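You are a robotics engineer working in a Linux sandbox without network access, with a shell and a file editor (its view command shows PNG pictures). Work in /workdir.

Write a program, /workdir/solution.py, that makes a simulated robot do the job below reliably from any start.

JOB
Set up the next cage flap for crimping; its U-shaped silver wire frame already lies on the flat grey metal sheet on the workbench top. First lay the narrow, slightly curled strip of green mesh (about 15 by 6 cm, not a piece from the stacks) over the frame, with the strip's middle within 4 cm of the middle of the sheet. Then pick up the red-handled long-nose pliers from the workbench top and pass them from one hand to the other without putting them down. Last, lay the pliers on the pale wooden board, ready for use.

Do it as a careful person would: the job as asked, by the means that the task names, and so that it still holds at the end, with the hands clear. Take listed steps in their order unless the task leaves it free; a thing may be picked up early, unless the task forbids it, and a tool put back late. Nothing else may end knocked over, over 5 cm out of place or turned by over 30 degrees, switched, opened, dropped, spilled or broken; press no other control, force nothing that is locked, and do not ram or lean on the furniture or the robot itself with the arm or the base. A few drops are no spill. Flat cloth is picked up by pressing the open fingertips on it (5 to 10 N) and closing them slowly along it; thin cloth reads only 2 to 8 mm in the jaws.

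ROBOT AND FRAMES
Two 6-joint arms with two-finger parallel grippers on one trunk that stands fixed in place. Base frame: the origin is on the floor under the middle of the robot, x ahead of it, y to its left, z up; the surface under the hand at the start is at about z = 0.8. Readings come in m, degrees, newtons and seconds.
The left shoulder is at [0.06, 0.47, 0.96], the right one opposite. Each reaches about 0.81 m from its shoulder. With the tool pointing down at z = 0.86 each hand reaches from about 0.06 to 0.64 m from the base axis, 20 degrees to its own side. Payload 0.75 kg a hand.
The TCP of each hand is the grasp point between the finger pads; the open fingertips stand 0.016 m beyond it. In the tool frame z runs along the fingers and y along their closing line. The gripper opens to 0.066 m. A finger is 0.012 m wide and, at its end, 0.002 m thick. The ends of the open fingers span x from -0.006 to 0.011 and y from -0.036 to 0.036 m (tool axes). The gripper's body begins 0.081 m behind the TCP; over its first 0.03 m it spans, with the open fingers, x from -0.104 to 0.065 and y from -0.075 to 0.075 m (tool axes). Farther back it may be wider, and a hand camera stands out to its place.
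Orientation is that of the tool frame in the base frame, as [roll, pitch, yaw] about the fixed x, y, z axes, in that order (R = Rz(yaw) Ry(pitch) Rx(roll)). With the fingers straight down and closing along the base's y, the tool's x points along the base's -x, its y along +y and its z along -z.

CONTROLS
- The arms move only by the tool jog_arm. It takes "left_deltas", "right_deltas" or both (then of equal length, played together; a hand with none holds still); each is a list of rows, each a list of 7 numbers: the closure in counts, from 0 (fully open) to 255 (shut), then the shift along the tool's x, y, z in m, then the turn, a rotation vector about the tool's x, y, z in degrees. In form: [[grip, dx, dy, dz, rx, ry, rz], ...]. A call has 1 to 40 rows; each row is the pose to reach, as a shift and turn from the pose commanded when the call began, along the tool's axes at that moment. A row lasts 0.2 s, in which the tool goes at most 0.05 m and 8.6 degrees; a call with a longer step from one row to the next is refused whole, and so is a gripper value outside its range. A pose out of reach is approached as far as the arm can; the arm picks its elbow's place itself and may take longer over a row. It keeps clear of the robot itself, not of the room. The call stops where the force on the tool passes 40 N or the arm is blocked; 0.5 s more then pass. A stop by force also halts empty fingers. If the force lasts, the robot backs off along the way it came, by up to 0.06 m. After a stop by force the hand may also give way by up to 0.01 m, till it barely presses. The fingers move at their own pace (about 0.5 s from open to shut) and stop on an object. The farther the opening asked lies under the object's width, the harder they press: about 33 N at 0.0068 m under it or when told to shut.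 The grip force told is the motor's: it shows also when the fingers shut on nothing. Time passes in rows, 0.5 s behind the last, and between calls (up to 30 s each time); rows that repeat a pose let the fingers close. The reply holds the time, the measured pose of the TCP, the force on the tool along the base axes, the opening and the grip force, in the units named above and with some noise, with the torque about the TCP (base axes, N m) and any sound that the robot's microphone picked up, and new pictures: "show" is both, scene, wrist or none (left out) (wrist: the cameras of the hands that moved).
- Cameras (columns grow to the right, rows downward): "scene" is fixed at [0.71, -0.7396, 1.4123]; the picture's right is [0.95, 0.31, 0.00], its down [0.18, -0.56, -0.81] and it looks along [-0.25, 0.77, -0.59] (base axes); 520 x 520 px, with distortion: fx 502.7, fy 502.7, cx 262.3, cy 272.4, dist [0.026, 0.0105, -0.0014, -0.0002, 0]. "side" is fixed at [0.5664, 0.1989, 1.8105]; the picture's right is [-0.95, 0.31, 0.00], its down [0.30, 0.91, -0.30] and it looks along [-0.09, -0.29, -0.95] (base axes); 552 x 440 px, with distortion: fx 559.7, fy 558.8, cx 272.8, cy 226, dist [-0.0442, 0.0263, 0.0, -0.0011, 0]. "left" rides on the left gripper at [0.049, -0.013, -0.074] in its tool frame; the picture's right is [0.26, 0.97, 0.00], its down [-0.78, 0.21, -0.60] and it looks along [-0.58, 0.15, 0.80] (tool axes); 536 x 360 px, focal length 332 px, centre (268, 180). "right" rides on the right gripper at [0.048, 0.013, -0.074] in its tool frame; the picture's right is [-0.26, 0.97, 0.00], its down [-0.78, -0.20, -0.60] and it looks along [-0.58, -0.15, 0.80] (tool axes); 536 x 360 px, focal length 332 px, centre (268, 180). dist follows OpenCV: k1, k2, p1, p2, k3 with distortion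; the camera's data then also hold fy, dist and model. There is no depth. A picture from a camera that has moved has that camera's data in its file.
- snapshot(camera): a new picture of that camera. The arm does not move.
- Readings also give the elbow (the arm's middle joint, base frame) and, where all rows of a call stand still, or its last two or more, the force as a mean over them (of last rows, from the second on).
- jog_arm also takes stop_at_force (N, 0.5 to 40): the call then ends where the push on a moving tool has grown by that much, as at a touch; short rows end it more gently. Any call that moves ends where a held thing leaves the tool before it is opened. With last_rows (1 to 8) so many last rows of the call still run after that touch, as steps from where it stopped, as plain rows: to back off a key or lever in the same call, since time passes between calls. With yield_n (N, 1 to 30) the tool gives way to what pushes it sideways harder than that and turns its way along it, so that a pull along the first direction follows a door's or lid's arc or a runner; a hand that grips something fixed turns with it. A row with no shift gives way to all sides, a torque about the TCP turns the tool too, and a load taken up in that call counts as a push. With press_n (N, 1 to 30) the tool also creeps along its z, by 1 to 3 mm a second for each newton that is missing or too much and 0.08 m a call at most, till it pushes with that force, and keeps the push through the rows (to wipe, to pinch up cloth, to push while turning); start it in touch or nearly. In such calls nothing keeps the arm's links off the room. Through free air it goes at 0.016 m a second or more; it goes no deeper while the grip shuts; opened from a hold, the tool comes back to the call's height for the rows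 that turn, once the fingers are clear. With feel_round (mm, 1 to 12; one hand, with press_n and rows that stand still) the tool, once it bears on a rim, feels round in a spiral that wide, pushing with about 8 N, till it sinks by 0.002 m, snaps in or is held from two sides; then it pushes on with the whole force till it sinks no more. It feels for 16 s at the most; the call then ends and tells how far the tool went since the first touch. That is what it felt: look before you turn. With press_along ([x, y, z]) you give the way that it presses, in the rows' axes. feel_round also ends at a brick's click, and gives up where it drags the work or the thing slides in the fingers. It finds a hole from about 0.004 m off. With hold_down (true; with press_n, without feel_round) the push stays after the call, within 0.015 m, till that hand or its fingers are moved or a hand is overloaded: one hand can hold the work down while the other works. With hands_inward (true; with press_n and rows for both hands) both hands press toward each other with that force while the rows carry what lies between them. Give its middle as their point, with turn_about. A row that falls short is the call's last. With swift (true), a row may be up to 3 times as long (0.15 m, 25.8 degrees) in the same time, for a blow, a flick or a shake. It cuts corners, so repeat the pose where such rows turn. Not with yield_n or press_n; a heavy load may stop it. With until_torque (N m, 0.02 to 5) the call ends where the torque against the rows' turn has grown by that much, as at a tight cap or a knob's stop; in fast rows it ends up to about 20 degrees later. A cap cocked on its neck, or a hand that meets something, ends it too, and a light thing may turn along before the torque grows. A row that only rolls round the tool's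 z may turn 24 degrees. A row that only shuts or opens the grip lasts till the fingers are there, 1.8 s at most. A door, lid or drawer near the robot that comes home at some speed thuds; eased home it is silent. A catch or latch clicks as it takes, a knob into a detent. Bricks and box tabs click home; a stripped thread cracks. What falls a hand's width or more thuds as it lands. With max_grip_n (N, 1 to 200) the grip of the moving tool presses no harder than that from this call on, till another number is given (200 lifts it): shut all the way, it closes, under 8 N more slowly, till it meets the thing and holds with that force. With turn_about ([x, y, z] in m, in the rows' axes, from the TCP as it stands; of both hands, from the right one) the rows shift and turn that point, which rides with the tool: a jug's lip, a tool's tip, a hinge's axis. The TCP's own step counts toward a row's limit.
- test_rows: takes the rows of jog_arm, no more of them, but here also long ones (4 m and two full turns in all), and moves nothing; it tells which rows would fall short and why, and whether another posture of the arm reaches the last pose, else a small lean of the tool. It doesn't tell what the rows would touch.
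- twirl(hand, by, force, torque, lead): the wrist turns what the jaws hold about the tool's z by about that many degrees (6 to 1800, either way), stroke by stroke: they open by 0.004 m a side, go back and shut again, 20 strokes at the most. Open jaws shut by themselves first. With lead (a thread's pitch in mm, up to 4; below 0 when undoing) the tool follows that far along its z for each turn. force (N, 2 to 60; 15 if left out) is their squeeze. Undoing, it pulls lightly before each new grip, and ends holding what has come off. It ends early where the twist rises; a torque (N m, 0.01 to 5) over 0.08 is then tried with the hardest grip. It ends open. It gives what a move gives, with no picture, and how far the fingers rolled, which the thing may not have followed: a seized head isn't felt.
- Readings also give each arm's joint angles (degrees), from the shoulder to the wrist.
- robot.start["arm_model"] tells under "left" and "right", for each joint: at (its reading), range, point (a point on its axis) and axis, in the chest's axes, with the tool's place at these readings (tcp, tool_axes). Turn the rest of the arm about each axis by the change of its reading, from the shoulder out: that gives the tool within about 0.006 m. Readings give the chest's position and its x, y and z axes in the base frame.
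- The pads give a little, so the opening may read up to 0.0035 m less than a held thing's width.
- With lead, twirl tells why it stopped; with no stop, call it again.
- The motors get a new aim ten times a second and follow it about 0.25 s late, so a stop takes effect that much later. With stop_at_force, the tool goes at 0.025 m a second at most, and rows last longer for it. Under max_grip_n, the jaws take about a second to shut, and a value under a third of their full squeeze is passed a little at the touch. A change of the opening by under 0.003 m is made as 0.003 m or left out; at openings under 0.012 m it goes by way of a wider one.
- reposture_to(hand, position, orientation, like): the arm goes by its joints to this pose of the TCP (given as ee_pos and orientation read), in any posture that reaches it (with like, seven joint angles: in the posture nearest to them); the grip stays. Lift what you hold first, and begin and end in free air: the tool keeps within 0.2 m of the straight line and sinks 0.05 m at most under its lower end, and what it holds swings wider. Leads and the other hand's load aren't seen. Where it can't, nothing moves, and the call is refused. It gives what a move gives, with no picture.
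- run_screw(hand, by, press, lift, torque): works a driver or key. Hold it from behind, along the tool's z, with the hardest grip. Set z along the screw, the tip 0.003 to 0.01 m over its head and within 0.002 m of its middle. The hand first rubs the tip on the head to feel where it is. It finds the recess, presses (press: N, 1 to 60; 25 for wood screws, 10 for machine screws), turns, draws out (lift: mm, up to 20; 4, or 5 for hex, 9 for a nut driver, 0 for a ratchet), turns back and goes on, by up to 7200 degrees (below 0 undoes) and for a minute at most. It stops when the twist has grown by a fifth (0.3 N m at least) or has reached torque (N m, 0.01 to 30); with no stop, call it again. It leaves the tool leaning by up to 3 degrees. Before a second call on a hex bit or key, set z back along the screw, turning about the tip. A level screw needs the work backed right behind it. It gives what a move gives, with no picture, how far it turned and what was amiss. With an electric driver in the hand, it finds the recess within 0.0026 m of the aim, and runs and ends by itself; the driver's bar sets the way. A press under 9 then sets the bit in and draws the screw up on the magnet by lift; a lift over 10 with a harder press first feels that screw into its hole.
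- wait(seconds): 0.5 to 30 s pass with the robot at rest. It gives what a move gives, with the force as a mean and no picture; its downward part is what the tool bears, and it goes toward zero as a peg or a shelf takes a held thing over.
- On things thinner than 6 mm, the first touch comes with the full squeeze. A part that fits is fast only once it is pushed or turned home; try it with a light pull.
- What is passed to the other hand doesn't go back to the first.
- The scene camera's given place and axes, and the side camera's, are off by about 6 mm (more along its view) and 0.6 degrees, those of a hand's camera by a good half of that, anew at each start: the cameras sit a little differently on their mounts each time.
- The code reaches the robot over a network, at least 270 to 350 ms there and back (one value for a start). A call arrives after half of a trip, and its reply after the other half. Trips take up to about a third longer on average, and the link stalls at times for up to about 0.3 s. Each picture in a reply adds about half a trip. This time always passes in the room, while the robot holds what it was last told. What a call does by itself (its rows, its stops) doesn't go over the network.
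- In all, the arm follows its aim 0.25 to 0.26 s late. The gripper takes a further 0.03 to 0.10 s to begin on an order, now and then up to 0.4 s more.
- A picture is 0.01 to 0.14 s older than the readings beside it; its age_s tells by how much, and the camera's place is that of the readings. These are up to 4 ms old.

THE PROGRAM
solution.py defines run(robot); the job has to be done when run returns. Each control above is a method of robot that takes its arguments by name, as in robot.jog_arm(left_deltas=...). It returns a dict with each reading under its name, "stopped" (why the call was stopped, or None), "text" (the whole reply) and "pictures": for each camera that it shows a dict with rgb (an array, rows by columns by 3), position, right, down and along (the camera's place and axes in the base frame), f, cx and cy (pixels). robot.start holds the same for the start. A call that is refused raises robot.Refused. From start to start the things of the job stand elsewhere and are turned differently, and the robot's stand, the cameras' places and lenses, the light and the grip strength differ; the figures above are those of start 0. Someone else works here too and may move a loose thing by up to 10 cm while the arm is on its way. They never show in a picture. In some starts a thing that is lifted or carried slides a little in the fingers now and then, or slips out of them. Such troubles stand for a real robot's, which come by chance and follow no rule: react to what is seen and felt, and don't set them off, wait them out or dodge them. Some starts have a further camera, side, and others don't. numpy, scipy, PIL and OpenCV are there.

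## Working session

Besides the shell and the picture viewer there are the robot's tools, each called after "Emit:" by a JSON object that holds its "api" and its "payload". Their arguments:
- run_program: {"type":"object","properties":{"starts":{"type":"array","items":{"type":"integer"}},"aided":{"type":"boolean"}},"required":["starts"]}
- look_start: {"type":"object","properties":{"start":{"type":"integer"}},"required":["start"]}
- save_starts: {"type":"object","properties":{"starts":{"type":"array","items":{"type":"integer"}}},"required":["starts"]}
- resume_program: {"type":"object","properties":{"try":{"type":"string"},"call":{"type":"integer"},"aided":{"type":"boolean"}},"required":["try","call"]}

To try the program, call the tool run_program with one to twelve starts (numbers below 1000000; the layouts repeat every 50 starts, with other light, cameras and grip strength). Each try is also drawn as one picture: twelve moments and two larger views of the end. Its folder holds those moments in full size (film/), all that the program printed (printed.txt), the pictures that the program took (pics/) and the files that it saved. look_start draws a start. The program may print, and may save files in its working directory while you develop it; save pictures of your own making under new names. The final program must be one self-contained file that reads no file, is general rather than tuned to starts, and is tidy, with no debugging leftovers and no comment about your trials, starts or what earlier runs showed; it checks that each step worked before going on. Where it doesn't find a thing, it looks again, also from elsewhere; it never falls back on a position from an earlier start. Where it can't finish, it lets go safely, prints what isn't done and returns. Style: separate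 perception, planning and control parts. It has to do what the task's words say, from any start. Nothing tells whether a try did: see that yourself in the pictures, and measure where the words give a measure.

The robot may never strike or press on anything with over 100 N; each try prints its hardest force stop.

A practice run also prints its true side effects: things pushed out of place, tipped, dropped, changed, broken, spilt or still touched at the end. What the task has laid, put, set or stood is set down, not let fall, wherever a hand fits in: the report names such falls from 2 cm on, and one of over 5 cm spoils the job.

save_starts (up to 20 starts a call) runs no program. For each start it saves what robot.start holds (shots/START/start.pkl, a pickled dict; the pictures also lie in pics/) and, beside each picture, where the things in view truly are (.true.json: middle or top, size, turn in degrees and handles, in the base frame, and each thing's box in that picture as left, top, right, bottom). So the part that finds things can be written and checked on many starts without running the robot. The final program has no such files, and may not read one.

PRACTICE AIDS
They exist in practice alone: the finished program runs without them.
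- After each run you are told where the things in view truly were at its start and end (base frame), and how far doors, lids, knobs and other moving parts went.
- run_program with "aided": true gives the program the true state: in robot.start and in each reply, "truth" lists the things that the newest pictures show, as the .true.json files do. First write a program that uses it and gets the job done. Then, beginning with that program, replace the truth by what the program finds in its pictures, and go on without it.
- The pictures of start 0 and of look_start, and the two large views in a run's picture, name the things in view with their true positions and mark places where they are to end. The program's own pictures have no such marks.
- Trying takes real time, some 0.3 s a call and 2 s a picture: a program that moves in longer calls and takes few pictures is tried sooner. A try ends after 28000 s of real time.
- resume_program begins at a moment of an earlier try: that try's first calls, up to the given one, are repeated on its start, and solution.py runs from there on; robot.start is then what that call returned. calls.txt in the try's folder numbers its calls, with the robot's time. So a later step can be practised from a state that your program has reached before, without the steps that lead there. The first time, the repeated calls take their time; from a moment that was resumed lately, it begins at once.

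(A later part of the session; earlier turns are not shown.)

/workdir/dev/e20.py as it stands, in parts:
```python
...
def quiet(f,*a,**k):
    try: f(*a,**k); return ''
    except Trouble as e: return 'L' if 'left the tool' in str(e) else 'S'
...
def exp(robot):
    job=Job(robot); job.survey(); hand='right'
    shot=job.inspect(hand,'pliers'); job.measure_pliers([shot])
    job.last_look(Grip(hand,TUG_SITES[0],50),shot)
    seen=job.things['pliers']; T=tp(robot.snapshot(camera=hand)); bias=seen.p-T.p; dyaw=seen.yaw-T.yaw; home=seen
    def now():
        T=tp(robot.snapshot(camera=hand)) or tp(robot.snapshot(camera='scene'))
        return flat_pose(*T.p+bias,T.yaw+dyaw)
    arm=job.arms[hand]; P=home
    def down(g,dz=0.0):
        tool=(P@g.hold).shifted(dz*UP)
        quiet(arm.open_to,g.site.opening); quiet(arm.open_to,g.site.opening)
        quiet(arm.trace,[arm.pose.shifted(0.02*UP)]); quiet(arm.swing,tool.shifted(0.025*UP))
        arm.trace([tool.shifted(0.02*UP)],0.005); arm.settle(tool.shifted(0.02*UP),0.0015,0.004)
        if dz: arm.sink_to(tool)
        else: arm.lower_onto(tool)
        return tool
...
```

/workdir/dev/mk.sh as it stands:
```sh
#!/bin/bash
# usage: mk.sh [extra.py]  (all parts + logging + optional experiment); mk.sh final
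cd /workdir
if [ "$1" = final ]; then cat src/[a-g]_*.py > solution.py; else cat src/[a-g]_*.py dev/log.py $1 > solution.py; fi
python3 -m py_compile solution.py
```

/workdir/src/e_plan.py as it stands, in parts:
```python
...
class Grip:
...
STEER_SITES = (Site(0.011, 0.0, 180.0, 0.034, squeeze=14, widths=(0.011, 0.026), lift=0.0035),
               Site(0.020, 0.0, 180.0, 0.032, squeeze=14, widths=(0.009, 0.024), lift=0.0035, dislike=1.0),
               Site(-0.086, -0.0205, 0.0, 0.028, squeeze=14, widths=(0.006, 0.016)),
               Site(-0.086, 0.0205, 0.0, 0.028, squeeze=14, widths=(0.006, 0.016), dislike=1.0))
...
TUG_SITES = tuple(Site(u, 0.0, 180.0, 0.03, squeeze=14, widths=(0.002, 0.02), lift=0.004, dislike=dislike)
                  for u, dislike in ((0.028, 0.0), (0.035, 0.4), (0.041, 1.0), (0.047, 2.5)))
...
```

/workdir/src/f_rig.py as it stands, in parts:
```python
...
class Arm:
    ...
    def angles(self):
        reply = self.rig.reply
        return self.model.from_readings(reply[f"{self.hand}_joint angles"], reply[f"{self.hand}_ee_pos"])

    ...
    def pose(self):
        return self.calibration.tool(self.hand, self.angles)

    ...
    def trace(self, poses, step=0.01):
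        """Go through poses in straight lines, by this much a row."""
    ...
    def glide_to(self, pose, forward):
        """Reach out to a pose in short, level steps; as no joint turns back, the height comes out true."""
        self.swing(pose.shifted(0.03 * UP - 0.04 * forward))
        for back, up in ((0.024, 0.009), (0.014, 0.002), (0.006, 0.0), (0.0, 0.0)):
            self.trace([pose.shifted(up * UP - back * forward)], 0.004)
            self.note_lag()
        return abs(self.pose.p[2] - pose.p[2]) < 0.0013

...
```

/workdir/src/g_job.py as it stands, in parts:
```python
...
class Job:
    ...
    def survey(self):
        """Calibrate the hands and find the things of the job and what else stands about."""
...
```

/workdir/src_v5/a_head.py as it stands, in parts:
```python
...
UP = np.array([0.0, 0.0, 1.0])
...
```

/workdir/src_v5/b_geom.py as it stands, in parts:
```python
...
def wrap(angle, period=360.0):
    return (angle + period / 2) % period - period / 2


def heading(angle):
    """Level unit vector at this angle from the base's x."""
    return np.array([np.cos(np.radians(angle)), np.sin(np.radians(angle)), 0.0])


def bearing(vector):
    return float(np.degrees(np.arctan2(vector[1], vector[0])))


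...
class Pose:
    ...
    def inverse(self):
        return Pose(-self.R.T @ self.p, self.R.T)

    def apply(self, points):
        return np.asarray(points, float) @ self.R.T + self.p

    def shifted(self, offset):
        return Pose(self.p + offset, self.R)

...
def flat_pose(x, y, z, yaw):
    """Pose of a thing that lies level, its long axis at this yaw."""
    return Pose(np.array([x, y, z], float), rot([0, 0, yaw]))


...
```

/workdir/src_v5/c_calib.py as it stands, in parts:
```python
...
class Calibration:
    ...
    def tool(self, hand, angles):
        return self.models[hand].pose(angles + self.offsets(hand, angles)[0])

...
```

Emit:
{"api": "run_program", "payload": {"starts": [11,36,61,86]}}

```text
start 11: the program ran to its end; ended at 380 s after 172 calls; force stops 1, the hardest at 40 N; side effects: none; picture: runs/045_start11/film.png
truly, at the start (base frame, m): curled fifteen by six centimetre mesh panel middle [0.392, 0.009, 0.807], turned 122.0 degrees; zinc sheet middle [0.41, -0.18, 0.801], turned -90.0 degrees; long-nose pliers middle [0.721, 0.0, 0.807], turned 129.0 degrees; cage base board middle [0.352, 0.238, 0.807], turned 82.0 degrees; wire frame middle [0.451, -0.159, 0.803], turned -90.0 degrees; bottle cap middle [0.589, -0.381, 0.995], turned -70.0 degrees; finished mesh flap middle [0.598, 0.344, 0.822], turned 138.0 degrees; finished mesh flap middle [0.597, 0.352, 0.829], turned 138.0 degrees; finished mesh flap middle [0.601, 0.346, 0.825], turned 137.0 degrees; finished mesh flap middle [0.602, 0.354, 0.836], turned 139.0 degrees; finished mesh flap middle [0.594, 0.343, 0.812], turned 136.0 degrees; finished mesh flap middle [0.597, 0.356, 0.832], turned 134.0 degrees; finished mesh flap middle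 [0.59, 0.349, 0.815], turned 135.0 degrees; finished mesh flap middle [0.592, 0.345, 0.808], turned 137.0 degrees; finished mesh flap middle [0.591, 0.361, 0.819], turned 131.0 degrees; finished mesh flap middle [0.591, 0.348, 0.802], turned 131.0 degrees
truly, at the end (base frame, m): curled fifteen by six centimetre mesh panel middle [0.403, -0.168, 0.81], turned 0.0 degrees; zinc sheet middle [0.41, -0.18, 0.801], turned -90.0 degrees; long-nose pliers middle [0.355, 0.232, 0.822], turned 73.0 degrees; cage base board middle [0.353, 0.238, 0.807], turned 82.0 degrees; long-nose pliers handle middle [0.326, 0.219, 0.822], turned to 0.0 degrees (shut 0.0, open 30.0); bottle cap middle [0.589, -0.381, 0.995], turned -70.0 degrees; wire frame middle [0.451, -0.159, 0.803], turned -90.0 degrees; water bottle middle [0.589, -0.381, 0.899], turned -70.0 degrees
truly, parts that move: long-nose pliers handle turns from 0 (shut) to 30 (open) degrees: 0 at the start, 0 to 0.7 on the way, 0 at the end; row of wire ends turns from 0 (shut) to 100 (open) degrees: -0 at the start, -0 to -0 on the way, -0 at the end; row of wire tips turns from 0 (shut) to 120 (open) degrees: -0 at the start, -0 to -0 on the way, -0 at the end; row of wire tips turns from 0 (shut) to 120 (open) degrees: -0 at the start, -0 to -0 on the way, -0 at the end; row of wire tips turns from 0 (shut) to 120 (open) degrees: -0 at the start, -0 to -0 on the way, -0 at the end; row of wire tips turns from 0 (shut) to 120 (open) degrees: -0 at the start, -0 to -0 on the way, -0 at the end; row of wire ends turns from 0 (shut) to 100 (open) degrees: 0 at the start, 0 to 0 on the way, 0 at the end; row of wire ends turns from 0 (shut) to 100 (open) degrees: 0 at the start, 0 to 0 on the way, 0 at the end
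Trying again: the left hand reads 0 mm on the pliers.
Trying again: the left hand was stopped: stopped in row 2 (left hand): the force on the tool passed its limit at 40 N (the readings are from after the stop); the commanded pose is now the measured one.
Trying again: the left hand was stopped: stopped in row 12 (left hand): the held thing left the tool; the commanded pose is now the measured one.
Done: the strip lies over the frame, and the pliers changed hands and lie on the board.

start 36: the program ran to its end; ended at 330 s after 153 calls; force stops 0; side effects: none; picture: runs/045_start36/film.png
truly, at the start (base frame, m): curled fifteen by six centimetre mesh panel middle [0.418, -0.058, 0.807], turned -94.0 degrees; zinc sheet middle [0.46, -0.23, 0.801], turned -90.0 degrees; long-nose pliers middle [0.716, -0.015, 0.807], turned -111.0 degrees; cage base board middle [0.43, 0.15, 0.807], turned 0.0 degrees; wire frame middle [0.501, -0.209, 0.803], turned -90.0 degrees; bottle cap middle [0.639, -0.431, 0.995], turned -70.0 degrees; water bottle middle [0.639, -0.431, 0.899], turned -70.0 degrees
truly, at the end (base frame, m): curled fifteen by six centimetre mesh panel middle [0.451, -0.221, 0.81], turned 180.0 degrees; zinc sheet middle [0.46, -0.23, 0.801], turned -90.0 degrees; long-nose pliers middle [0.431, 0.141, 0.822], turned 3.0 degrees; cage base board middle [0.43, 0.15, 0.807], turned 0.0 degrees; wire frame middle [0.501, -0.209, 0.803], turned -90.0 degrees; long-nose pliers handle middle [0.409, 0.163, 0.822], turned to 0.5 degrees (shut 0.0, open 30.0); bottle cap middle [0.639, -0.431, 0.995], turned -70.0 degrees
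truly, parts that move: long-nose pliers handle turns from 0 (shut) to 30 (open) degrees: 0 at the start, 0 to 0.7 on the way, 0.5 at the end; row of wire tips turns from 0 (shut) to 120 (open) degrees: -0 at the start, -0 to -0 on the way, -0 at the end; row of wire tips turns from 0 (shut) to 120 (open) degrees: -0 at the start, -0 to -0 on the way, -0 at the end; row of wire tips turns from 0 (shut) to 120 (open) degrees: -0 at the start, -0 to -0 on the way, -0 at the end
Trying again: the right hand reads 0 mm on the pliers.
Done: the strip lies over the frame, and the pliers changed hands and lie on the board.

start 61: the program ran to its end; ended at 315 s after 132 calls; force stops 0; side effects: nose pliers was dragged, not carried; picture: runs/045_start61/film.png
truly, at the start (base frame, m): curled fifteen by six centimetre mesh panel middle [0.392, 0.009, 0.807], turned 122.0 degrees; zinc sheet middle [0.41, -0.18, 0.801], turned -90.0 degrees; long-nose pliers middle [0.721, 0.0, 0.807], turned 129.0 degrees; cage base board middle [0.352, 0.238, 0.807], turned 82.0 degrees; wire frame middle [0.451, -0.159, 0.803], turned -90.0 degrees; bottle cap middle [0.589, -0.381, 0.995], turned -70.0 degrees; water bottle middle [0.589, -0.381, 0.899], turned -70.0 degrees
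truly, at the end (base frame, m): curled fifteen by six centimetre mesh panel middle [0.396, -0.17, 0.81], turned -179.0 degrees; zinc sheet middle [0.41, -0.18, 0.801], turned -90.0 degrees; long-nose pliers middle [0.75, -0.005, 0.807], turned 160.0 degrees; cage base board middle [0.352, 0.238, 0.807], turned 82.0 degrees; bottle cap middle [0.589, -0.381, 0.995], turned -70.0 degrees; wire frame middle [0.451, -0.159, 0.803], turned -90.0 degrees; water bottle middle [0.589, -0.381, 0.899], turned -70.0 degrees
truly, parts that move: long-nose pliers handle turns from 0 (shut) to 30 (open) degrees: 0 at the start, 0 to 0 on the way, 0 at the end; row of wire ends turns from 0 (shut) to 100 (open) degrees: -0 at the start, -0 to -0 on the way, -0 at the end; row of wire tips turns from 0 (shut) to 120 (open) degrees: -0 at the start, -0 to -0 on the way, -0 at the end; row of wire tips turns from 0 (shut) to 120 (open) degrees: -0 at the start, -0 to -0 on the way, -0 at the end; row of wire tips turns from 0 (shut) to 120 (open) degrees: -0 at the start, -0 to -0 on the way, -0 at the end; row of wire tips turns from 0 (shut) to 120 (open) degrees: -0 at the start, -0 to -0 on the way, -0 at the end; row of wire ends turns from 0 (shut) to 100 (open) degrees: -0 at the start, -0 to -0 on the way, -0 at the end; row of wire tips turns from 0 (shut) to 120 (open) degrees: -0 at the start, -0 to -0 on the way, -0 at the end
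Trying again: the left hand was stopped: stopped in row 6 (left hand): the held thing left the tool; the commanded pose is now the measured one.
Trying again: the left hand reads 0 mm on the pliers.
Trying again: the pliers lie out of reach.
Trying again: the pliers lie out of reach.
Trying again: the pliers lie out of reach.
Trying again: the pliers lie out of reach.
Not done: pass the pliers from hand to hand; lay the pliers on the board. In the end the pliers lie out of reach.

start 86: the program ran to its end; ended at 332 s after 136 calls; force stops 0; side effects: none; picture: runs/045_start86/film.png
truly, at the start (base frame, m): curled fifteen by six centimetre mesh panel middle [0.418, -0.058, 0.807], turned -94.0 degrees; zinc sheet middle [0.46, -0.23, 0.801], turned -90.0 degrees; long-nose pliers middle [0.716, -0.015, 0.807], turned -111.0 degrees; cage base board middle [0.43, 0.15, 0.807], turned 0.0 degrees; wire frame middle [0.501, -0.209, 0.803], turned -90.0 degrees; bottle cap middle [0.639, -0.431, 0.995], turned -70.0 degrees; water bottle middle [0.639, -0.431, 0.899], turned -70.0 degrees
truly, at the end (base frame, m): curled fifteen by six centimetre mesh panel middle [0.454, -0.219, 0.81], turned -180.0 degrees; zinc sheet middle [0.46, -0.23, 0.801], turned -90.0 degrees; long-nose pliers middle [0.719, -0.02, 0.807], turned -95.0 degrees; cage base board middle [0.43, 0.15, 0.807], turned 0.0 degrees; wire frame middle [0.501, -0.209, 0.803], turned -90.0 degrees; bottle cap middle [0.639, -0.431, 0.995], turned -70.0 degrees
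truly, parts that move: long-nose pliers handle turns from 0 (shut) to 30 (open) degrees: 0 at the start, 0 to 0 on the way, 0 at the end; row of wire tips turns from 0 (shut) to 120 (open) degrees: -0 at the start, -0 to -0 on the way, -0 at the end; row of wire tips turns from 0 (shut) to 120 (open) degrees: -0 at the start, -0 to -0 on the way, -0 at the end; row of wire ends turns from 0 (shut) to 100 (open) degrees: -0 at the start, -0 to -0 on the way, -0 at the end; row of wire tips turns from 0 (shut) to 120 (open) degrees: -0 at the start, -0 to -0 on the way, -0 at the end; row of wire tips turns from 0 (shut) to 120 (open) degrees: -0 at the start, -0 to -0 on the way, -0 at the end; row of wire ends turns from 0 (shut) to 100 (open) degrees: -0 at the start, -0 to -0 on the way, -0 at the end; row of wire ends turns from 0 (shut) to 100 (open) degrees: 0 at the start, 0 to 0 on the way, 0 at the end
Trying again: the right hand reads 0 mm on the pliers.
Trying again: the pliers lie out of reach.
Trying again: the right hand reads 0 mm on the pliers.
Trying again: the pliers lie out of reach.
Trying again: the pliers lie out of reach.
Trying again: the pliers lie out of reach.
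Trying again: the pliers lie out of reach.
Not done: pass the pliers from hand to hand; lay the pliers on the board. In the end the pliers lie out of reach.
```

```bash
cd /workdir; for r in runs/045*; do echo == $r; awk '/last_look/{f=1} f' $r/notes.txt | grep -v 'stops so far: [0-9], the hardest at 40 N..$' | grep -B1 -A1 -E 'squeeze 14|last_look' | grep -v -E '^--|swing|measure|!' | head -19 | cut -c1-125; done
```

```text
== runs/045_start11
63 last_look [l (0.028, 0.0) t54 k10] . -> Move 13.3 [l (0.041, 0.0) t50 k10] (0.645,0.071,0.807 y140 t0) 
69 trace [1] 0.004 -> None err [ 1.3 -0.   0. ] dz -1.0 0.2 F [-29.1, 17.0, 4.9] e27 p27
70 squeeze 14 -> None w0.0 z821.0
72 trace [2] 0.008 -> None err [ 6.7 -1.6  7.5] dz -10.0 0.6 F [25.8, -16.1, -5.4] e43 p26
79 last_look [l (0.035, 0.0) t57 k10] . -> Move 13.0 [l (0.035, 0.0) t57 k10] (0.645,0.058,0.807 y148 t0) 
85 trace [1] 0.004 -> None err [ 0.  -0.5  0.1] dz -0.1 0.5 F [-27.4, 19.9, 6.4] e28 p17
86 squeeze 14 -> None w7.9 z821.8
87 trace [1] 0.004 -> None err [4.  2.3 2. ] dz -4.5 0.8 F [25.6, -18.3, -11.0] e27 p19
98 last_look [l (0.041, 0.0) t57 k0] . -> Move 13.2 [l (0.041, 0.0) t57 k0] (0.649,0.059,0.807 y147 t0) 
104 trace [1] 0.004 -> None err [-0.2  0.9 -0.7] dz 0.6 0.5 F [-27.1, 19.6, 4.9] e30 p16
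105 squeeze 14 -> None w7.6 z821.3
106 trace [1] 0.004 -> None err [3.5 0.9 2. ] dz -4.0 0.4 F [25.9, -18.8, -10.9] e30 p17
110 squeeze 14 -> None w0.0 z837.1
112 trace [2] 0.008 -> None err [ 2.9 -0.   3.5] dz -4.6 0.6 F [22.8, -14.3, -3.3] e50 p43
118 last_look [l (0.011, 0.0) t44 k0] . -> Move 4.5 [l (0.011, 0.0) t44 k0] (0.609,0.102,0.807 y150 t0) 
124 trace [1] 0.004 -> None err [ 0.3 -0.1  0.2] dz -0.4 0.1 F [-26.8, 18.2, 3.6] e34 p31
125 squeeze 14 -> None w14.9 z821.3
126 trace [1] 0.004 -> None err [2.5 1.4 2.3] dz -3.4 0.2 F [28.5, -18.4, -9.5] e34 p31
135 last_look [l NECK t44 k0.0] . -> Move 1.4 [l NECK t44 k0.0] None 
== runs/045_start36
59 last_look [r (0.041, 0.0) t57 k-20] . -> Move 13.4 [r (0.041, 0.0) t57 k-20] (0.676,-0.110,0.807 y-132 t0) 
65 trace [1] 0.004 -> None err [0.6 0.5 0.8] dz -1.0 0.3 F [-26.2, -9.6, 8.0] e28 p26
66 squeeze 14 -> None w0.0 z820.6
68 trace [2] 0.008 -> None err [-1.6 -0.6 -0. ] dz 1.4 0.5 F [25.1, 10.3, -8.0] e46 p25
75 last_look [r (0.041, 0.0) t57 k-10] . -> Move 13.3 [r (0.035, 0.0) t57 k-20] (0.672,-0.099,0.807 y-137 t0) 
81 trace [1] 0.004 -> None err [0.1 1.  0.1] dz -0.2 0.3 F [-25.3, -9.5, 8.2] e27 p21
82 squeeze 14 -> None w9.9 z822.5
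83 trace [1] 0.004 -> None err [ 8.9 -0.   5.6] dz -10.6 0.6 F [19.2, 7.1, -11.7] e26 p22
94 last_look [r (0.011, 0.0) t44 k-10] . -> Move 3.9 [r (0.011, 0.0) t44 k-10] (0.607,-0.096,0.807 y-165 t0) 
100 trace [1] 0.004 -> None err [-0.1  0.2  0.2] dz -0.0 0.3 F [-24.3, -12.8, 2.5] e45 p25
101 squeeze 14 -> None w14.9 z822.3
102 trace [1] 0.004 -> None err [2.1 1.1 2.4] dz -3.2 0.5 F [25.3, 12.6, -9.1] e44 p26
111 last_look [r NECK t44 k0.0] . -> Move 1.1 [r NECK t44 k0.0] None 
== runs/045_start61
56 last_look [l (0.028, 0.0) t54 k10] . -> Move 12.8 [l (0.028, 0.0) t54 k10] (0.641,0.069,0.807 y140 t0) 
62 trace [1] 0.004 -> None err [ 0.6 -0.2 -0.4] dz -0.3 0.3 F [-28.8, 16.5, 5.0] e25 p23
63 squeeze 14 -> None w11.2 z821.5
64 trace [1] 0.004 -> None err [11.2 -2.1  6.5] dz -12.8 0.8 F [30.1, -17.0, -10.2] e25 p24
79 last_look [l (0.035, 0.0) t57 k10] . -> Move 13.1 [l (0.035, 0.0) t57 k10] (0.644,0.055,0.807 y150 t0) 
85 trace [1] 0.004 -> None err [ 0.2 -0.5 -0.5] dz 0.1 0.3 F [-25.0, 20.7, 5.9] e26 p19
86 squeeze 14 -> None w0.0 z821.2
88 trace [2] 0.008 -> None err [1.  0.3 1.3] dz -1.6 0.3 F [22.6, -19.0, -6.2] e46 p15
== runs/045_start86
57 last_look [r (0.041, 0.0) t57 k-20] . -> Move 13.5 [r (0.041, 0.0) t57 k-20] (0.678,-0.109,0.807 y-131 t0) 
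63 trace [1] 0.004 -> None err [-0.7  0.8 -0.7] dz 1.0 0.2 F [-25.7, -9.4, 7.8] e27 p27
64 squeeze 14 -> None w0.0 z822.4
66 trace [2] 0.008 -> None err [ 2.4 -0.5  2.2] dz -3.2 0.2 F [25.1, 9.6, -7.8] e46 p25
73 last_look [r (0.035, 0.0) t57 k-40] . -> Move inf [r END t38 k0.0] None 
86 last_look [r (0.035, 0.0) t57 k-40] . -> Move 16.4 [r (0.041, 0.0) t57 k-40] (0.684,-0.111,0.807 y-141 t0) 
92 trace [1] 0.004 -> None err [-0.3 -0.5  0.5] dz -0.0 0.3 F [-25.3, -8.5, 6.4] e27 p20
93 squeeze 14 -> None w0.0 z821.9
95 trace [2] 0.008 -> None err [ 1.7 -0.   0.4] dz -1.6 0.4 F [25.4, 10.6, -7.4] e46 p18
```

```bash
cd /workdir; python3 - <<'EOF'
s=open('dev/e20.py').read()
head=s[:s.index("    def down(g")].replace("job.survey(); hand='right'","job.survey(); hand='right' if job.things['pliers'].yaw<0 else 'left'")
open('dev/e24.py','w').write(head+'''    out=open('table.txt','w'); rng=np.random.default_rng(int(abs(seen.p[1])*1e6))
    sh=arm.model.shoulder; b=bearing(seen.p-sh)
    def place(r,yaw): 
        h=sh*[1,1,0]+r*heading(b); return flat_pose(h[0],h[1],0.807,yaw)@flat_pose(-0.011,0,0,0)
    def restore(P,goal):
        g=Grip(hand,STEER_SITES[0],55,float(np.clip(wrap(b+180-P.yaw),-25,25))); quiet(arm.open_to,0.036); quiet(arm.open_to,0.036)
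        s=quiet(arm.glide_to,(P@g.hold).shifted(0.002*UP),heading(P.yaw+180)); quiet(arm.squeeze,14)
        if arm.width>0.01:
            g=replace(g,skew=0.0)
            quiet(arm.trace,[(goal@g.hold).shifted(0.006*UP)],0.006)
        quiet(arm.open_to,0.036); quiet(arm.open_to,0.036); quiet(job.back_off,arm); return now()
    def bench(P):
        g=Grip(hand,TUG_SITES[1],57); tool=P@g.hold; quiet(arm.open_to,0.03); arm.glide_to(tool.shifted(0.004*UP),heading(P.yaw+180)); zs=[]
        for d in (-0.002,0.0,0.002,0.004,0.008):
            arm.trace([tool.shifted(-d*UP)],0.003); zs.append((arm.pose.p-tool.p)[2])
        quiet(job.back_off,arm); return np.array(zs)*1e3
    home=place(0.735,b+180); P=restore(P,home); z=bench(P); z0=z[3]*1e-3; print('bench',z,'e%.0f'%arm.angles[2],file=out)
    for k in range(24):
        u,force,dz,skew=rng.choice([0.03,0.04]),[5,14][k%2],rng.uniform(0.001,0.0075),rng.choice([0,20])*rng.choice([-1,1])
        r=np.linalg.norm((P.apply([0.011,0,0])-sh)[:2])
        if r>0.772: print('lost',r,file=out); break
        if r>0.748 or r<0.70 or abs(wrap(P.yaw-b-180))>20 or abs(bearing(P.p-sh)-b)>3: P=restore(P,home)
        g=Grip(hand,replace(TUG_SITES[0],u=u),57,skew); tool=(P@g.hold).shifted((dz+z0)*UP)
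        quiet(arm.open_to,0.03); quiet(arm.open_to,0.03)
        s0=quiet(arm.glide_to,tool,heading(P.yaw+180+skew/2)); robot.snapshot(camera=hand); i=len(robot.log)-1; z1=arm.pose.p[2]-tool.p[2]+dz
        s1=quiet(arm.squeeze,force); w=arm.width; z2=arm.pose.p[2]-tool.p[2]+dz; Q=now(); d=(P.inverse()@Q)
        o=f'F{force:02d} h{z2*1e3:.1f} (was {z1*1e3:.1f}) u{u*1e3:.0f} k{abs(skew):02d} #{i} {s0}{s1} w{w*1e3:.1f} d {d.p[0]*1e3:.0f},{d.p[1]*1e3:.0f},{d.yaw:.0f}'
        if w>0.002 and d.p[0]>-0.015:
            a=arm.pose; s2=quiet(arm.trace,[a.shifted(-0.025*heading(b)+0.002*UP)],0.005); R=now(); d=Q.inverse()@R
            o+=f' | {s2} w{arm.width*1e3:.1f} dz{(arm.pose.p-a.p)[2]*1e3:.0f} pull {d.p[0]*1e3:.0f}'; Q=R
        quiet(arm.open_to,0.03); quiet(arm.open_to,0.03); quiet(job.back_off,arm)
        P=now(); print(o,file=out,flush=True)
''')
EOF
dev/mk.sh dev/e24.py
```

```text
(no output)
```

Emit:
{"api": "run_program", "payload": {"starts": [23,28,30], "aided": true}}

```text
start 23: the program ran to its end; ended at 854 s after 478 calls; force stops 0; side effects: none; picture: runs/046_start23/film.png
truly, at the start (base frame, m): curled fifteen by six centimetre mesh panel middle [0.26, -0.053, 0.807], turned 93.0 degrees; zinc sheet middle [0.41, -0.23, 0.801], turned -90.0 degrees; long-nose pliers middle [0.674, -0.052, 0.807], turned -172.0 degrees; cage base board middle [0.318, 0.159, 0.807], turned 86.0 degrees; wire frame middle [0.451, -0.209, 0.803], turned -90.0 degrees; bottle cap middle [0.589, -0.431, 0.995], turned -70.0 degrees; water bottle middle [0.589, -0.431, 0.899], turned -70.0 degrees
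truly, at the end (base frame, m): curled fifteen by six centimetre mesh panel middle [0.26, -0.053, 0.807], turned 93.0 degrees; zinc sheet middle [0.41, -0.23, 0.801], turned -90.0 degrees; long-nose pliers middle [0.665, -0.006, 0.807], turned -141.0 degrees; cage base board middle [0.318, 0.159, 0.807], turned 86.0 degrees; long-nose pliers handle middle [0.696, -0.011, 0.807], turned to 0.0 degrees (shut 0.0, open 30.0); wire frame middle [0.451, -0.209, 0.803], turned -90.0 degrees; spike stand middle [0.726, 0.133, 0.867], turned -90.0 degrees; mesh square middle [0.741, 0.133, 0.848], turned -90.0 degrees; mesh square middle [0.742, 0.133, 0.846], turned -90.0 degrees; mesh square middle [0.742, 0.133, 0.844], turned -90.0 degrees; mesh square middle [0.742, 0.133, 0.842], turned -90.0 degrees; mesh square middle [0.742, 0.133, 0.838], turned -91.0 degrees; mesh square middle [0.743, 0.132, 0.836], turned -91.0 degrees; mesh square middle [0.743, 0.133, 0.84], turned -90.0 degrees; mesh square middle [0.743, 0.133, 0.83], turned -91.0 degrees; mesh square middle [0.742, 0.134, 0.834], turned -93.0 degrees
truly, parts that move: row of wire tips turns from 0 (shut) to 120 (open) degrees: -0 at the start, -0 to -0 on the way, -0 at the end; long-nose pliers handle turns from 0 (shut) to 30 (open) degrees: 0 at the start, 0 to 0.2 on the way, 0 at the end; row of wire tips turns from 0 (shut) to 120 (open) degrees: -0 at the start, -0 to -0 on the way, -0 at the end; row of wire tips turns from 0 (shut) to 120 (open) degrees: -0 at the start, -0 to -0 on the way, -0 at the end; row of wire tips turns from 0 (shut) to 120 (open) degrees: -0 at the start, -0 to -0 on the way, -0 at the end; row of wire tips turns from 0 (shut) to 120 (open) degrees: -0 at the start,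 -0 to -0 on the way, -0 at the end; row of wire tips turns from 0 (shut) to 120 (open) degrees: -0 at the start, -0 to -0 on the way, -0 at the end; row of wire tips turns from 0 (shut) to 120 (open) degrees: -0 at the start, -0 to -0 on the way, -0 at the end

start 28: the program ran to its end; ended at 112 s after 50 calls; force stops 0; side effects: none; picture: runs/046_start28/film.png
truly, at the start (base frame, m): curled fifteen by six centimetre mesh panel middle [0.29, -0.032, 0.807], turned -14.0 degrees; zinc sheet middle [0.41, -0.23, 0.801], turned -90.0 degrees; long-nose pliers middle [0.673, -0.063, 0.807], turned -179.0 degrees; cage base board middle [0.38, 0.15, 0.807], turned 0.0 degrees; wire frame middle [0.451, -0.209, 0.803], turned -90.0 degrees; finished mesh flap middle [0.597, 0.294, 0.822], turned 138.0 degrees; finished mesh flap middle [0.596, 0.302, 0.829], turned 138.0 degrees; finished mesh flap middle [0.601, 0.296, 0.825], turned 137.0 degrees; finished mesh flap middle [0.594, 0.294, 0.812], turned 136.0 degrees; finished mesh flap middle [0.602, 0.304, 0.836], turned 139.0 degrees; finished mesh flap middle [0.59, 0.3, 0.815], turned 135.0 degrees; finished mesh flap middle [0.597, 0.306, 0.832], turned 134.0 degrees; finished mesh flap middle [0.592, 0.296, 0.808], turned 137.0 degrees; finished mesh flap middle [0.591, 0.298, 0.802], turned 131.0 degrees; finished mesh flap middle [0.591, 0.311, 0.819], turned 131.0 degrees; finished mesh flap middle [0.593, 0.299, 0.805], turned 133.0 degrees
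truly, at the end (base frame, m): curled fifteen by six centimetre mesh panel middle [0.29, -0.032, 0.807], turned -14.0 degrees; zinc sheet middle [0.41, -0.23, 0.801], turned -90.0 degrees; long-nose pliers middle [0.681, -0.037, 0.807], turned -147.0 degrees; cage base board middle [0.38, 0.15, 0.807], turned 0.0 degrees; long-nose pliers handle middle [0.711, -0.045, 0.807], turned to 0.0 degrees (shut 0.0, open 30.0); spike stand middle [0.726, 0.133, 0.867], turned -90.0 degrees; wire frame middle [0.451, -0.209, 0.803], turned -90.0 degrees; mesh square middle [0.742, 0.133, 0.825], turned -90.0 degrees; mesh square middle [0.743, 0.132, 0.836], turned -91.0 degrees; mesh square middle [0.743, 0.133, 0.819], turned -90.0 degrees; mesh square middle [0.742, 0.133, 0.826], turned -90.0 degrees; mesh square middle [0.743, 0.133, 0.83], turned -91.0 degrees; mesh square middle [0.742, 0.133, 0.821], turned -91.0 degrees; mesh square middle [0.743, 0.133, 0.828], turned -90.0 degrees; mesh square middle [0.742, 0.133, 0.838], turned -91.0 degrees; mesh square middle [0.741, 0.133, 0.848], turned -90.0 degrees
truly, parts that move: row of wire tips turns from 0 (shut) to 120 (open) degrees: -0 at the start, -0 to -0 on the way, -0 at the end; row of wire ends turns from 0 (shut) to 100 (open) degrees: 0 at the start, 0 to 0 on the way, 0 at the end; row of wire tips turns from 0 (shut) to 120 (open) degrees: -0 at the start, -0 to -0 on the way, -0 at the end; long-nose pliers handle turns from 0 (shut) to 30 (open) degrees: 0 at the start, 0 to 0 on the way, 0 at the end; row of wire tips turns from 0 (shut) to 120 (open) degrees: -0 at the start, -0 to -0 on the way, -0 at the end; row of wire tips turns from 0 (shut) to 120 (open) degrees: -0 at the start, -0 to -0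 on the way, -0 at the end; row of wire tips turns from 0 (shut) to 120 (open) degrees: -0 at the start, -0 to -0 on the way, -0 at the end; row of wire tips turns from 0 (shut) to 120 (open) degrees: -0 at the start, -0 to -0 on the way, -0 at the end
^^^^
  File "solution.py", line 1089, in send
    raise Trouble(f"the {self.hand} hand was stopped: {reply['stopped'] or 'out of reach'}")
<run_path>.Trouble: the right hand was stopped: out of reach

start 30: the program ran to its end; ended at 1161 s after 613 calls; force stops 0; side effects: nose pliers was dragged, not carried; picture: runs/046_start30/film.png
truly, at the start (base frame, m): curled fifteen by six centimetre mesh panel middle [0.362, -0.005, 0.807], turned 154.0 degrees; zinc sheet middle [0.41, -0.23, 0.801], turned -90.0 degrees; long-nose pliers middle [0.672, -0.121, 0.807], turned -177.0 degrees; cage base board middle [0.356, 0.197, 0.807], turned 95.0 degrees; wire frame middle [0.451, -0.209, 0.803], turned -90.0 degrees; bottle cap middle [0.589, -0.431, 0.995], turned -70.0 degrees; water bottle middle [0.589, -0.431, 0.899], turned -70.0 degrees
truly, at the end (base frame, m): curled fifteen by six centimetre mesh panel middle [0.362, -0.005, 0.807], turned 154.0 degrees; zinc sheet middle [0.41, -0.23, 0.801], turned -90.0 degrees; long-nose pliers middle [0.692, -0.117, 0.807], turned -170.0 degrees; cage base board middle [0.356, 0.197, 0.807], turned 95.0 degrees; long-nose pliers handle middle [0.717, -0.136, 0.807], turned to 0.0 degrees (shut 0.0, open 30.0); wire frame middle [0.451, -0.209, 0.803], turned -90.0 degrees; water bottle middle [0.589, -0.431, 0.899], turned -70.0 degrees; paint pail middle [0.857, -0.247, 0.895], turned -78.0 degrees; bottle cap middle [0.589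, -0.431, 0.995], turned -70.0 degrees; pail lid middle [0.857, -0.247, 0.988], turned -78.0 degrees; square end panel middle [0.888, -0.102, 0.801], turned -50.0 degrees; square end panel middle [0.89, -0.098, 0.803], turned -142.0 degrees; mesh square middle [0.741, 0.133, 0.848], turned -90.0 degrees; spike stand middle [0.726, 0.133, 0.867], turned -90.0 degrees; mesh square middle [0.742, 0.133, 0.846], turned -90.0 degrees; mesh square middle [0.742, 0.133, 0.844], turned -90.0 degrees
truly, parts that move: row of wire ends turns from 0 (shut) to 100 (open) degrees: -0 at the start, -0 to -0 on the way, -0 at the end; row of wire tips turns from 0 (shut) to 120 (open) degrees: -0 at the start, -0 to -0 on the way, -0 at the end; row of wire ends turns from 0 (shut) to 100 (open) degrees: 0 at the start, 0 to 0 on the way, 0 at the end; row of wire tips turns from 0 (shut) to 120 (open) degrees: -0 at the start, -0 to -0 on the way, -0 at the end; long-nose pliers handle turns from 0 (shut) to 30 (open) degrees: 0 at the start, 0 to 0 on the way, 0 at the end; row of wire tips turns from 0 (shut) to 120 (open) degrees: -0 at the start, -0 to -0 on the way, -0 at the end; row of wire tips turns from 0 (shut) to 120 (open) degrees: -0 at the start, -0 to -0 on the way, -0 at the end; row of wire tips turns from 0 (shut) to 120 (open) degrees: -0 at the start, -0 to -0 on the way, -0 at the end
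```

```bash
cd /workdir; for r in runs/046*; do echo $r; sort $r/table.txt; done
```

```text
runs/046_start23
F05 h0.7 (was 1.0) u30 k20 #237  w11.7 d -2,11,-17 |  w11.0 dz-1 pull 22
F05 h2.1 (was 0.8) u40 k00 #65  w8.6 d -1,-3,-2 |  w7.7 dz21 pull -6
F05 h3.1 (was 2.0) u40 k00 #206  w8.3 d -1,-3,-2 | S w8.3 dz-1 pull 1
F05 h3.4 (was 3.3) u40 k00 #368  w9.1 d 0,-1,-2 |  w9.0 dz2 pull 21
F05 h3.5 (was 3.5) u30 k00 #283  w11.8 d -0,0,1 |  w11.8 dz1 pull 23
F05 h4.7 (was 4.4) u30 k20 #120  w0.0 d -2,-5,-3
F05 h4.9 (was 4.5) u40 k20 #398  w0.0 d -0,1,-2
F05 h5.0 (was 4.2) u30 k20 #454  w0.0 d -1,-7,-7
F05 h5.0 (was 4.6) u40 k20 #426  w0.6 d 0,0,-0
F05 h50.7 (was 51.4) u40 k00 #325 S w0.8 d 0,0,-0
F05 h6.5 (was 4.7) u30 k00 #161  w11.4 d -2,1,0 |  w11.4 dz-2 pull 24
F05 h80.1 (was 79.7) u40 k20 #91 S w0.2 d 0,0,0
F14 h-3.1 (was -3.1) u30 k20 #469  w8.3 d -2,-10,18 | L w0.0 dz1 pull -3
F14 h0.2 (was 0.3) u40 k00 #81  w0.0 d 0,-6,-9
F14 h2.2 (was 1.9) u40 k00 #253  w8.8 d 0,0,0 |  w8.8 dz0 pull 21
F14 h2.3 (was 2.8) u30 k00 #177  w11.5 d 0,0,0 |  w11.5 dz1 pull 24
F14 h2.9 (was 3.1) u30 k20 #106  w0.0 d -7,-7,6
F14 h3.5 (was 3.5) u30 k00 #299  w11.8 d -1,-1,0 |  w11.8 dz2 pull 24
F14 h4.4 (was 4.1) u40 k20 #440  w0.0 d -2,1,-0
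F14 h4.4 (was 4.2) u40 k20 #384  w0.0 d -3,0,-1
F14 h4.5 (was 5.0) u30 k20 #147  w0.0 d -1,-8,-0
F14 h6.5 (was 5.3) u40 k00 #353  w0.0 d -0,-1,-1
F14 h7.0 (was 6.6) u40 k00 #412  w0.0 d -1,1,2
F14 h7.1 (was 5.5) u40 k20 #223  w0.0 d 1,-1,-1
bench [ 6.6 11.   2.   1.1 -1.7] e66
runs/046_start28
runs/046_start30
F05 h0.2 (was -0.0) u30 k00 #540 S w9.9 d 0,-0,-1 |  w9.3 dz-1 pull 25
F05 h0.9 (was 0.4) u30 k00 #227  w12.8 d -1,-1,0 |  w12.2 dz1 pull 22
F05 h2.0 (was 2.4) u30 k20 #168  w11.3 d -3,-12,18 |  w11.0 dz-1 pull 22
F05 h2.1 (was 2.0) u40 k00 #122  w9.0 d -1,-1,-1 | L w0.0 dz1 pull -21
F05 h2.1 (was 2.4) u30 k00 #287  w12.5 d 0,-0,-1 |  w7.0 dz-2 pull 7
F05 h25.4 (was 25.8) u40 k00 #395  w0.0 d 0,0,0
F05 h4.6 (was 4.1) u40 k20 #80  w0.0 d -5,-6,1
F05 h5.2 (was 4.9) u30 k00 #419  w11.9 d -1,-1,0 |  w11.6 dz-0 pull 24
F05 h6.4 (was 6.2) u30 k20 #498  w0.0 d -4,-8,-2
F05 h6.7 (was 6.7) u30 k00 #333  w11.9 d -0,-2,-2 |  w10.7 dz-1 pull 22
F05 h6.7 (was 6.9) u30 k00 #463 S w5.5 d 0,0,0 | L w0.0 dz-4 pull 2
F05 h7.1 (was 7.7) u40 k00 #588  w8.1 d -1,-1,-1 |  w8.1 dz2 pull 23
F14 h0.8 (was -0.2) u30 k00 #151 S w7.8 d 0,0,0 |  w7.5 dz-1 pull 25
F14 h1.5 (was 1.0) u40 k00 #316 S w8.4 d -0,-1,-1 |  w5.5 dz-2 pull 20
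F14 h105.1 (was 105.6) u40 k20 #404 S w0.0 d 0,0,0
F14 h2.3 (was 2.3) u40 k20 #604  w7.5 d -1,16,-22 |  w7.0 dz3 pull 20
F14 h2.3 (was 3.2) u40 k20 #558  w7.0 d -3,-19,22 | L w0.0 dz-1 pull -14
F14 h3.9 (was 4.2) u40 k20 #450  w0.0 d -8,-7,3
F14 h4.4 (was 4.0) u30 k20 #364  w10.4 d -2,10,-19 |  w10.4 dz-0 pull 21
F14 h5.2 (was 4.6) u30 k00 #512  w11.6 d 0,0,0 |  w11.3 dz-1 pull 24
F14 h5.3 (was 4.4) u40 k20 #108  w0.3 d -1,-6,-1
F14 h5.7 (was 5.3) u40 k00 #196  w8.1 d -1,-0,-1 |  w8.1 dz1 pull 20
F14 h6.1 (was 6.2) u30 k00 #482  w11.6 d 0,0,0 |  w11.6 dz-1 pull 22
F14 h6.3 (was 6.3) u30 k20 #258  w0.0 d -2,-7,1
bench [ 0.8 -0.3 -1.9 -1.8 -2. ] e83
```

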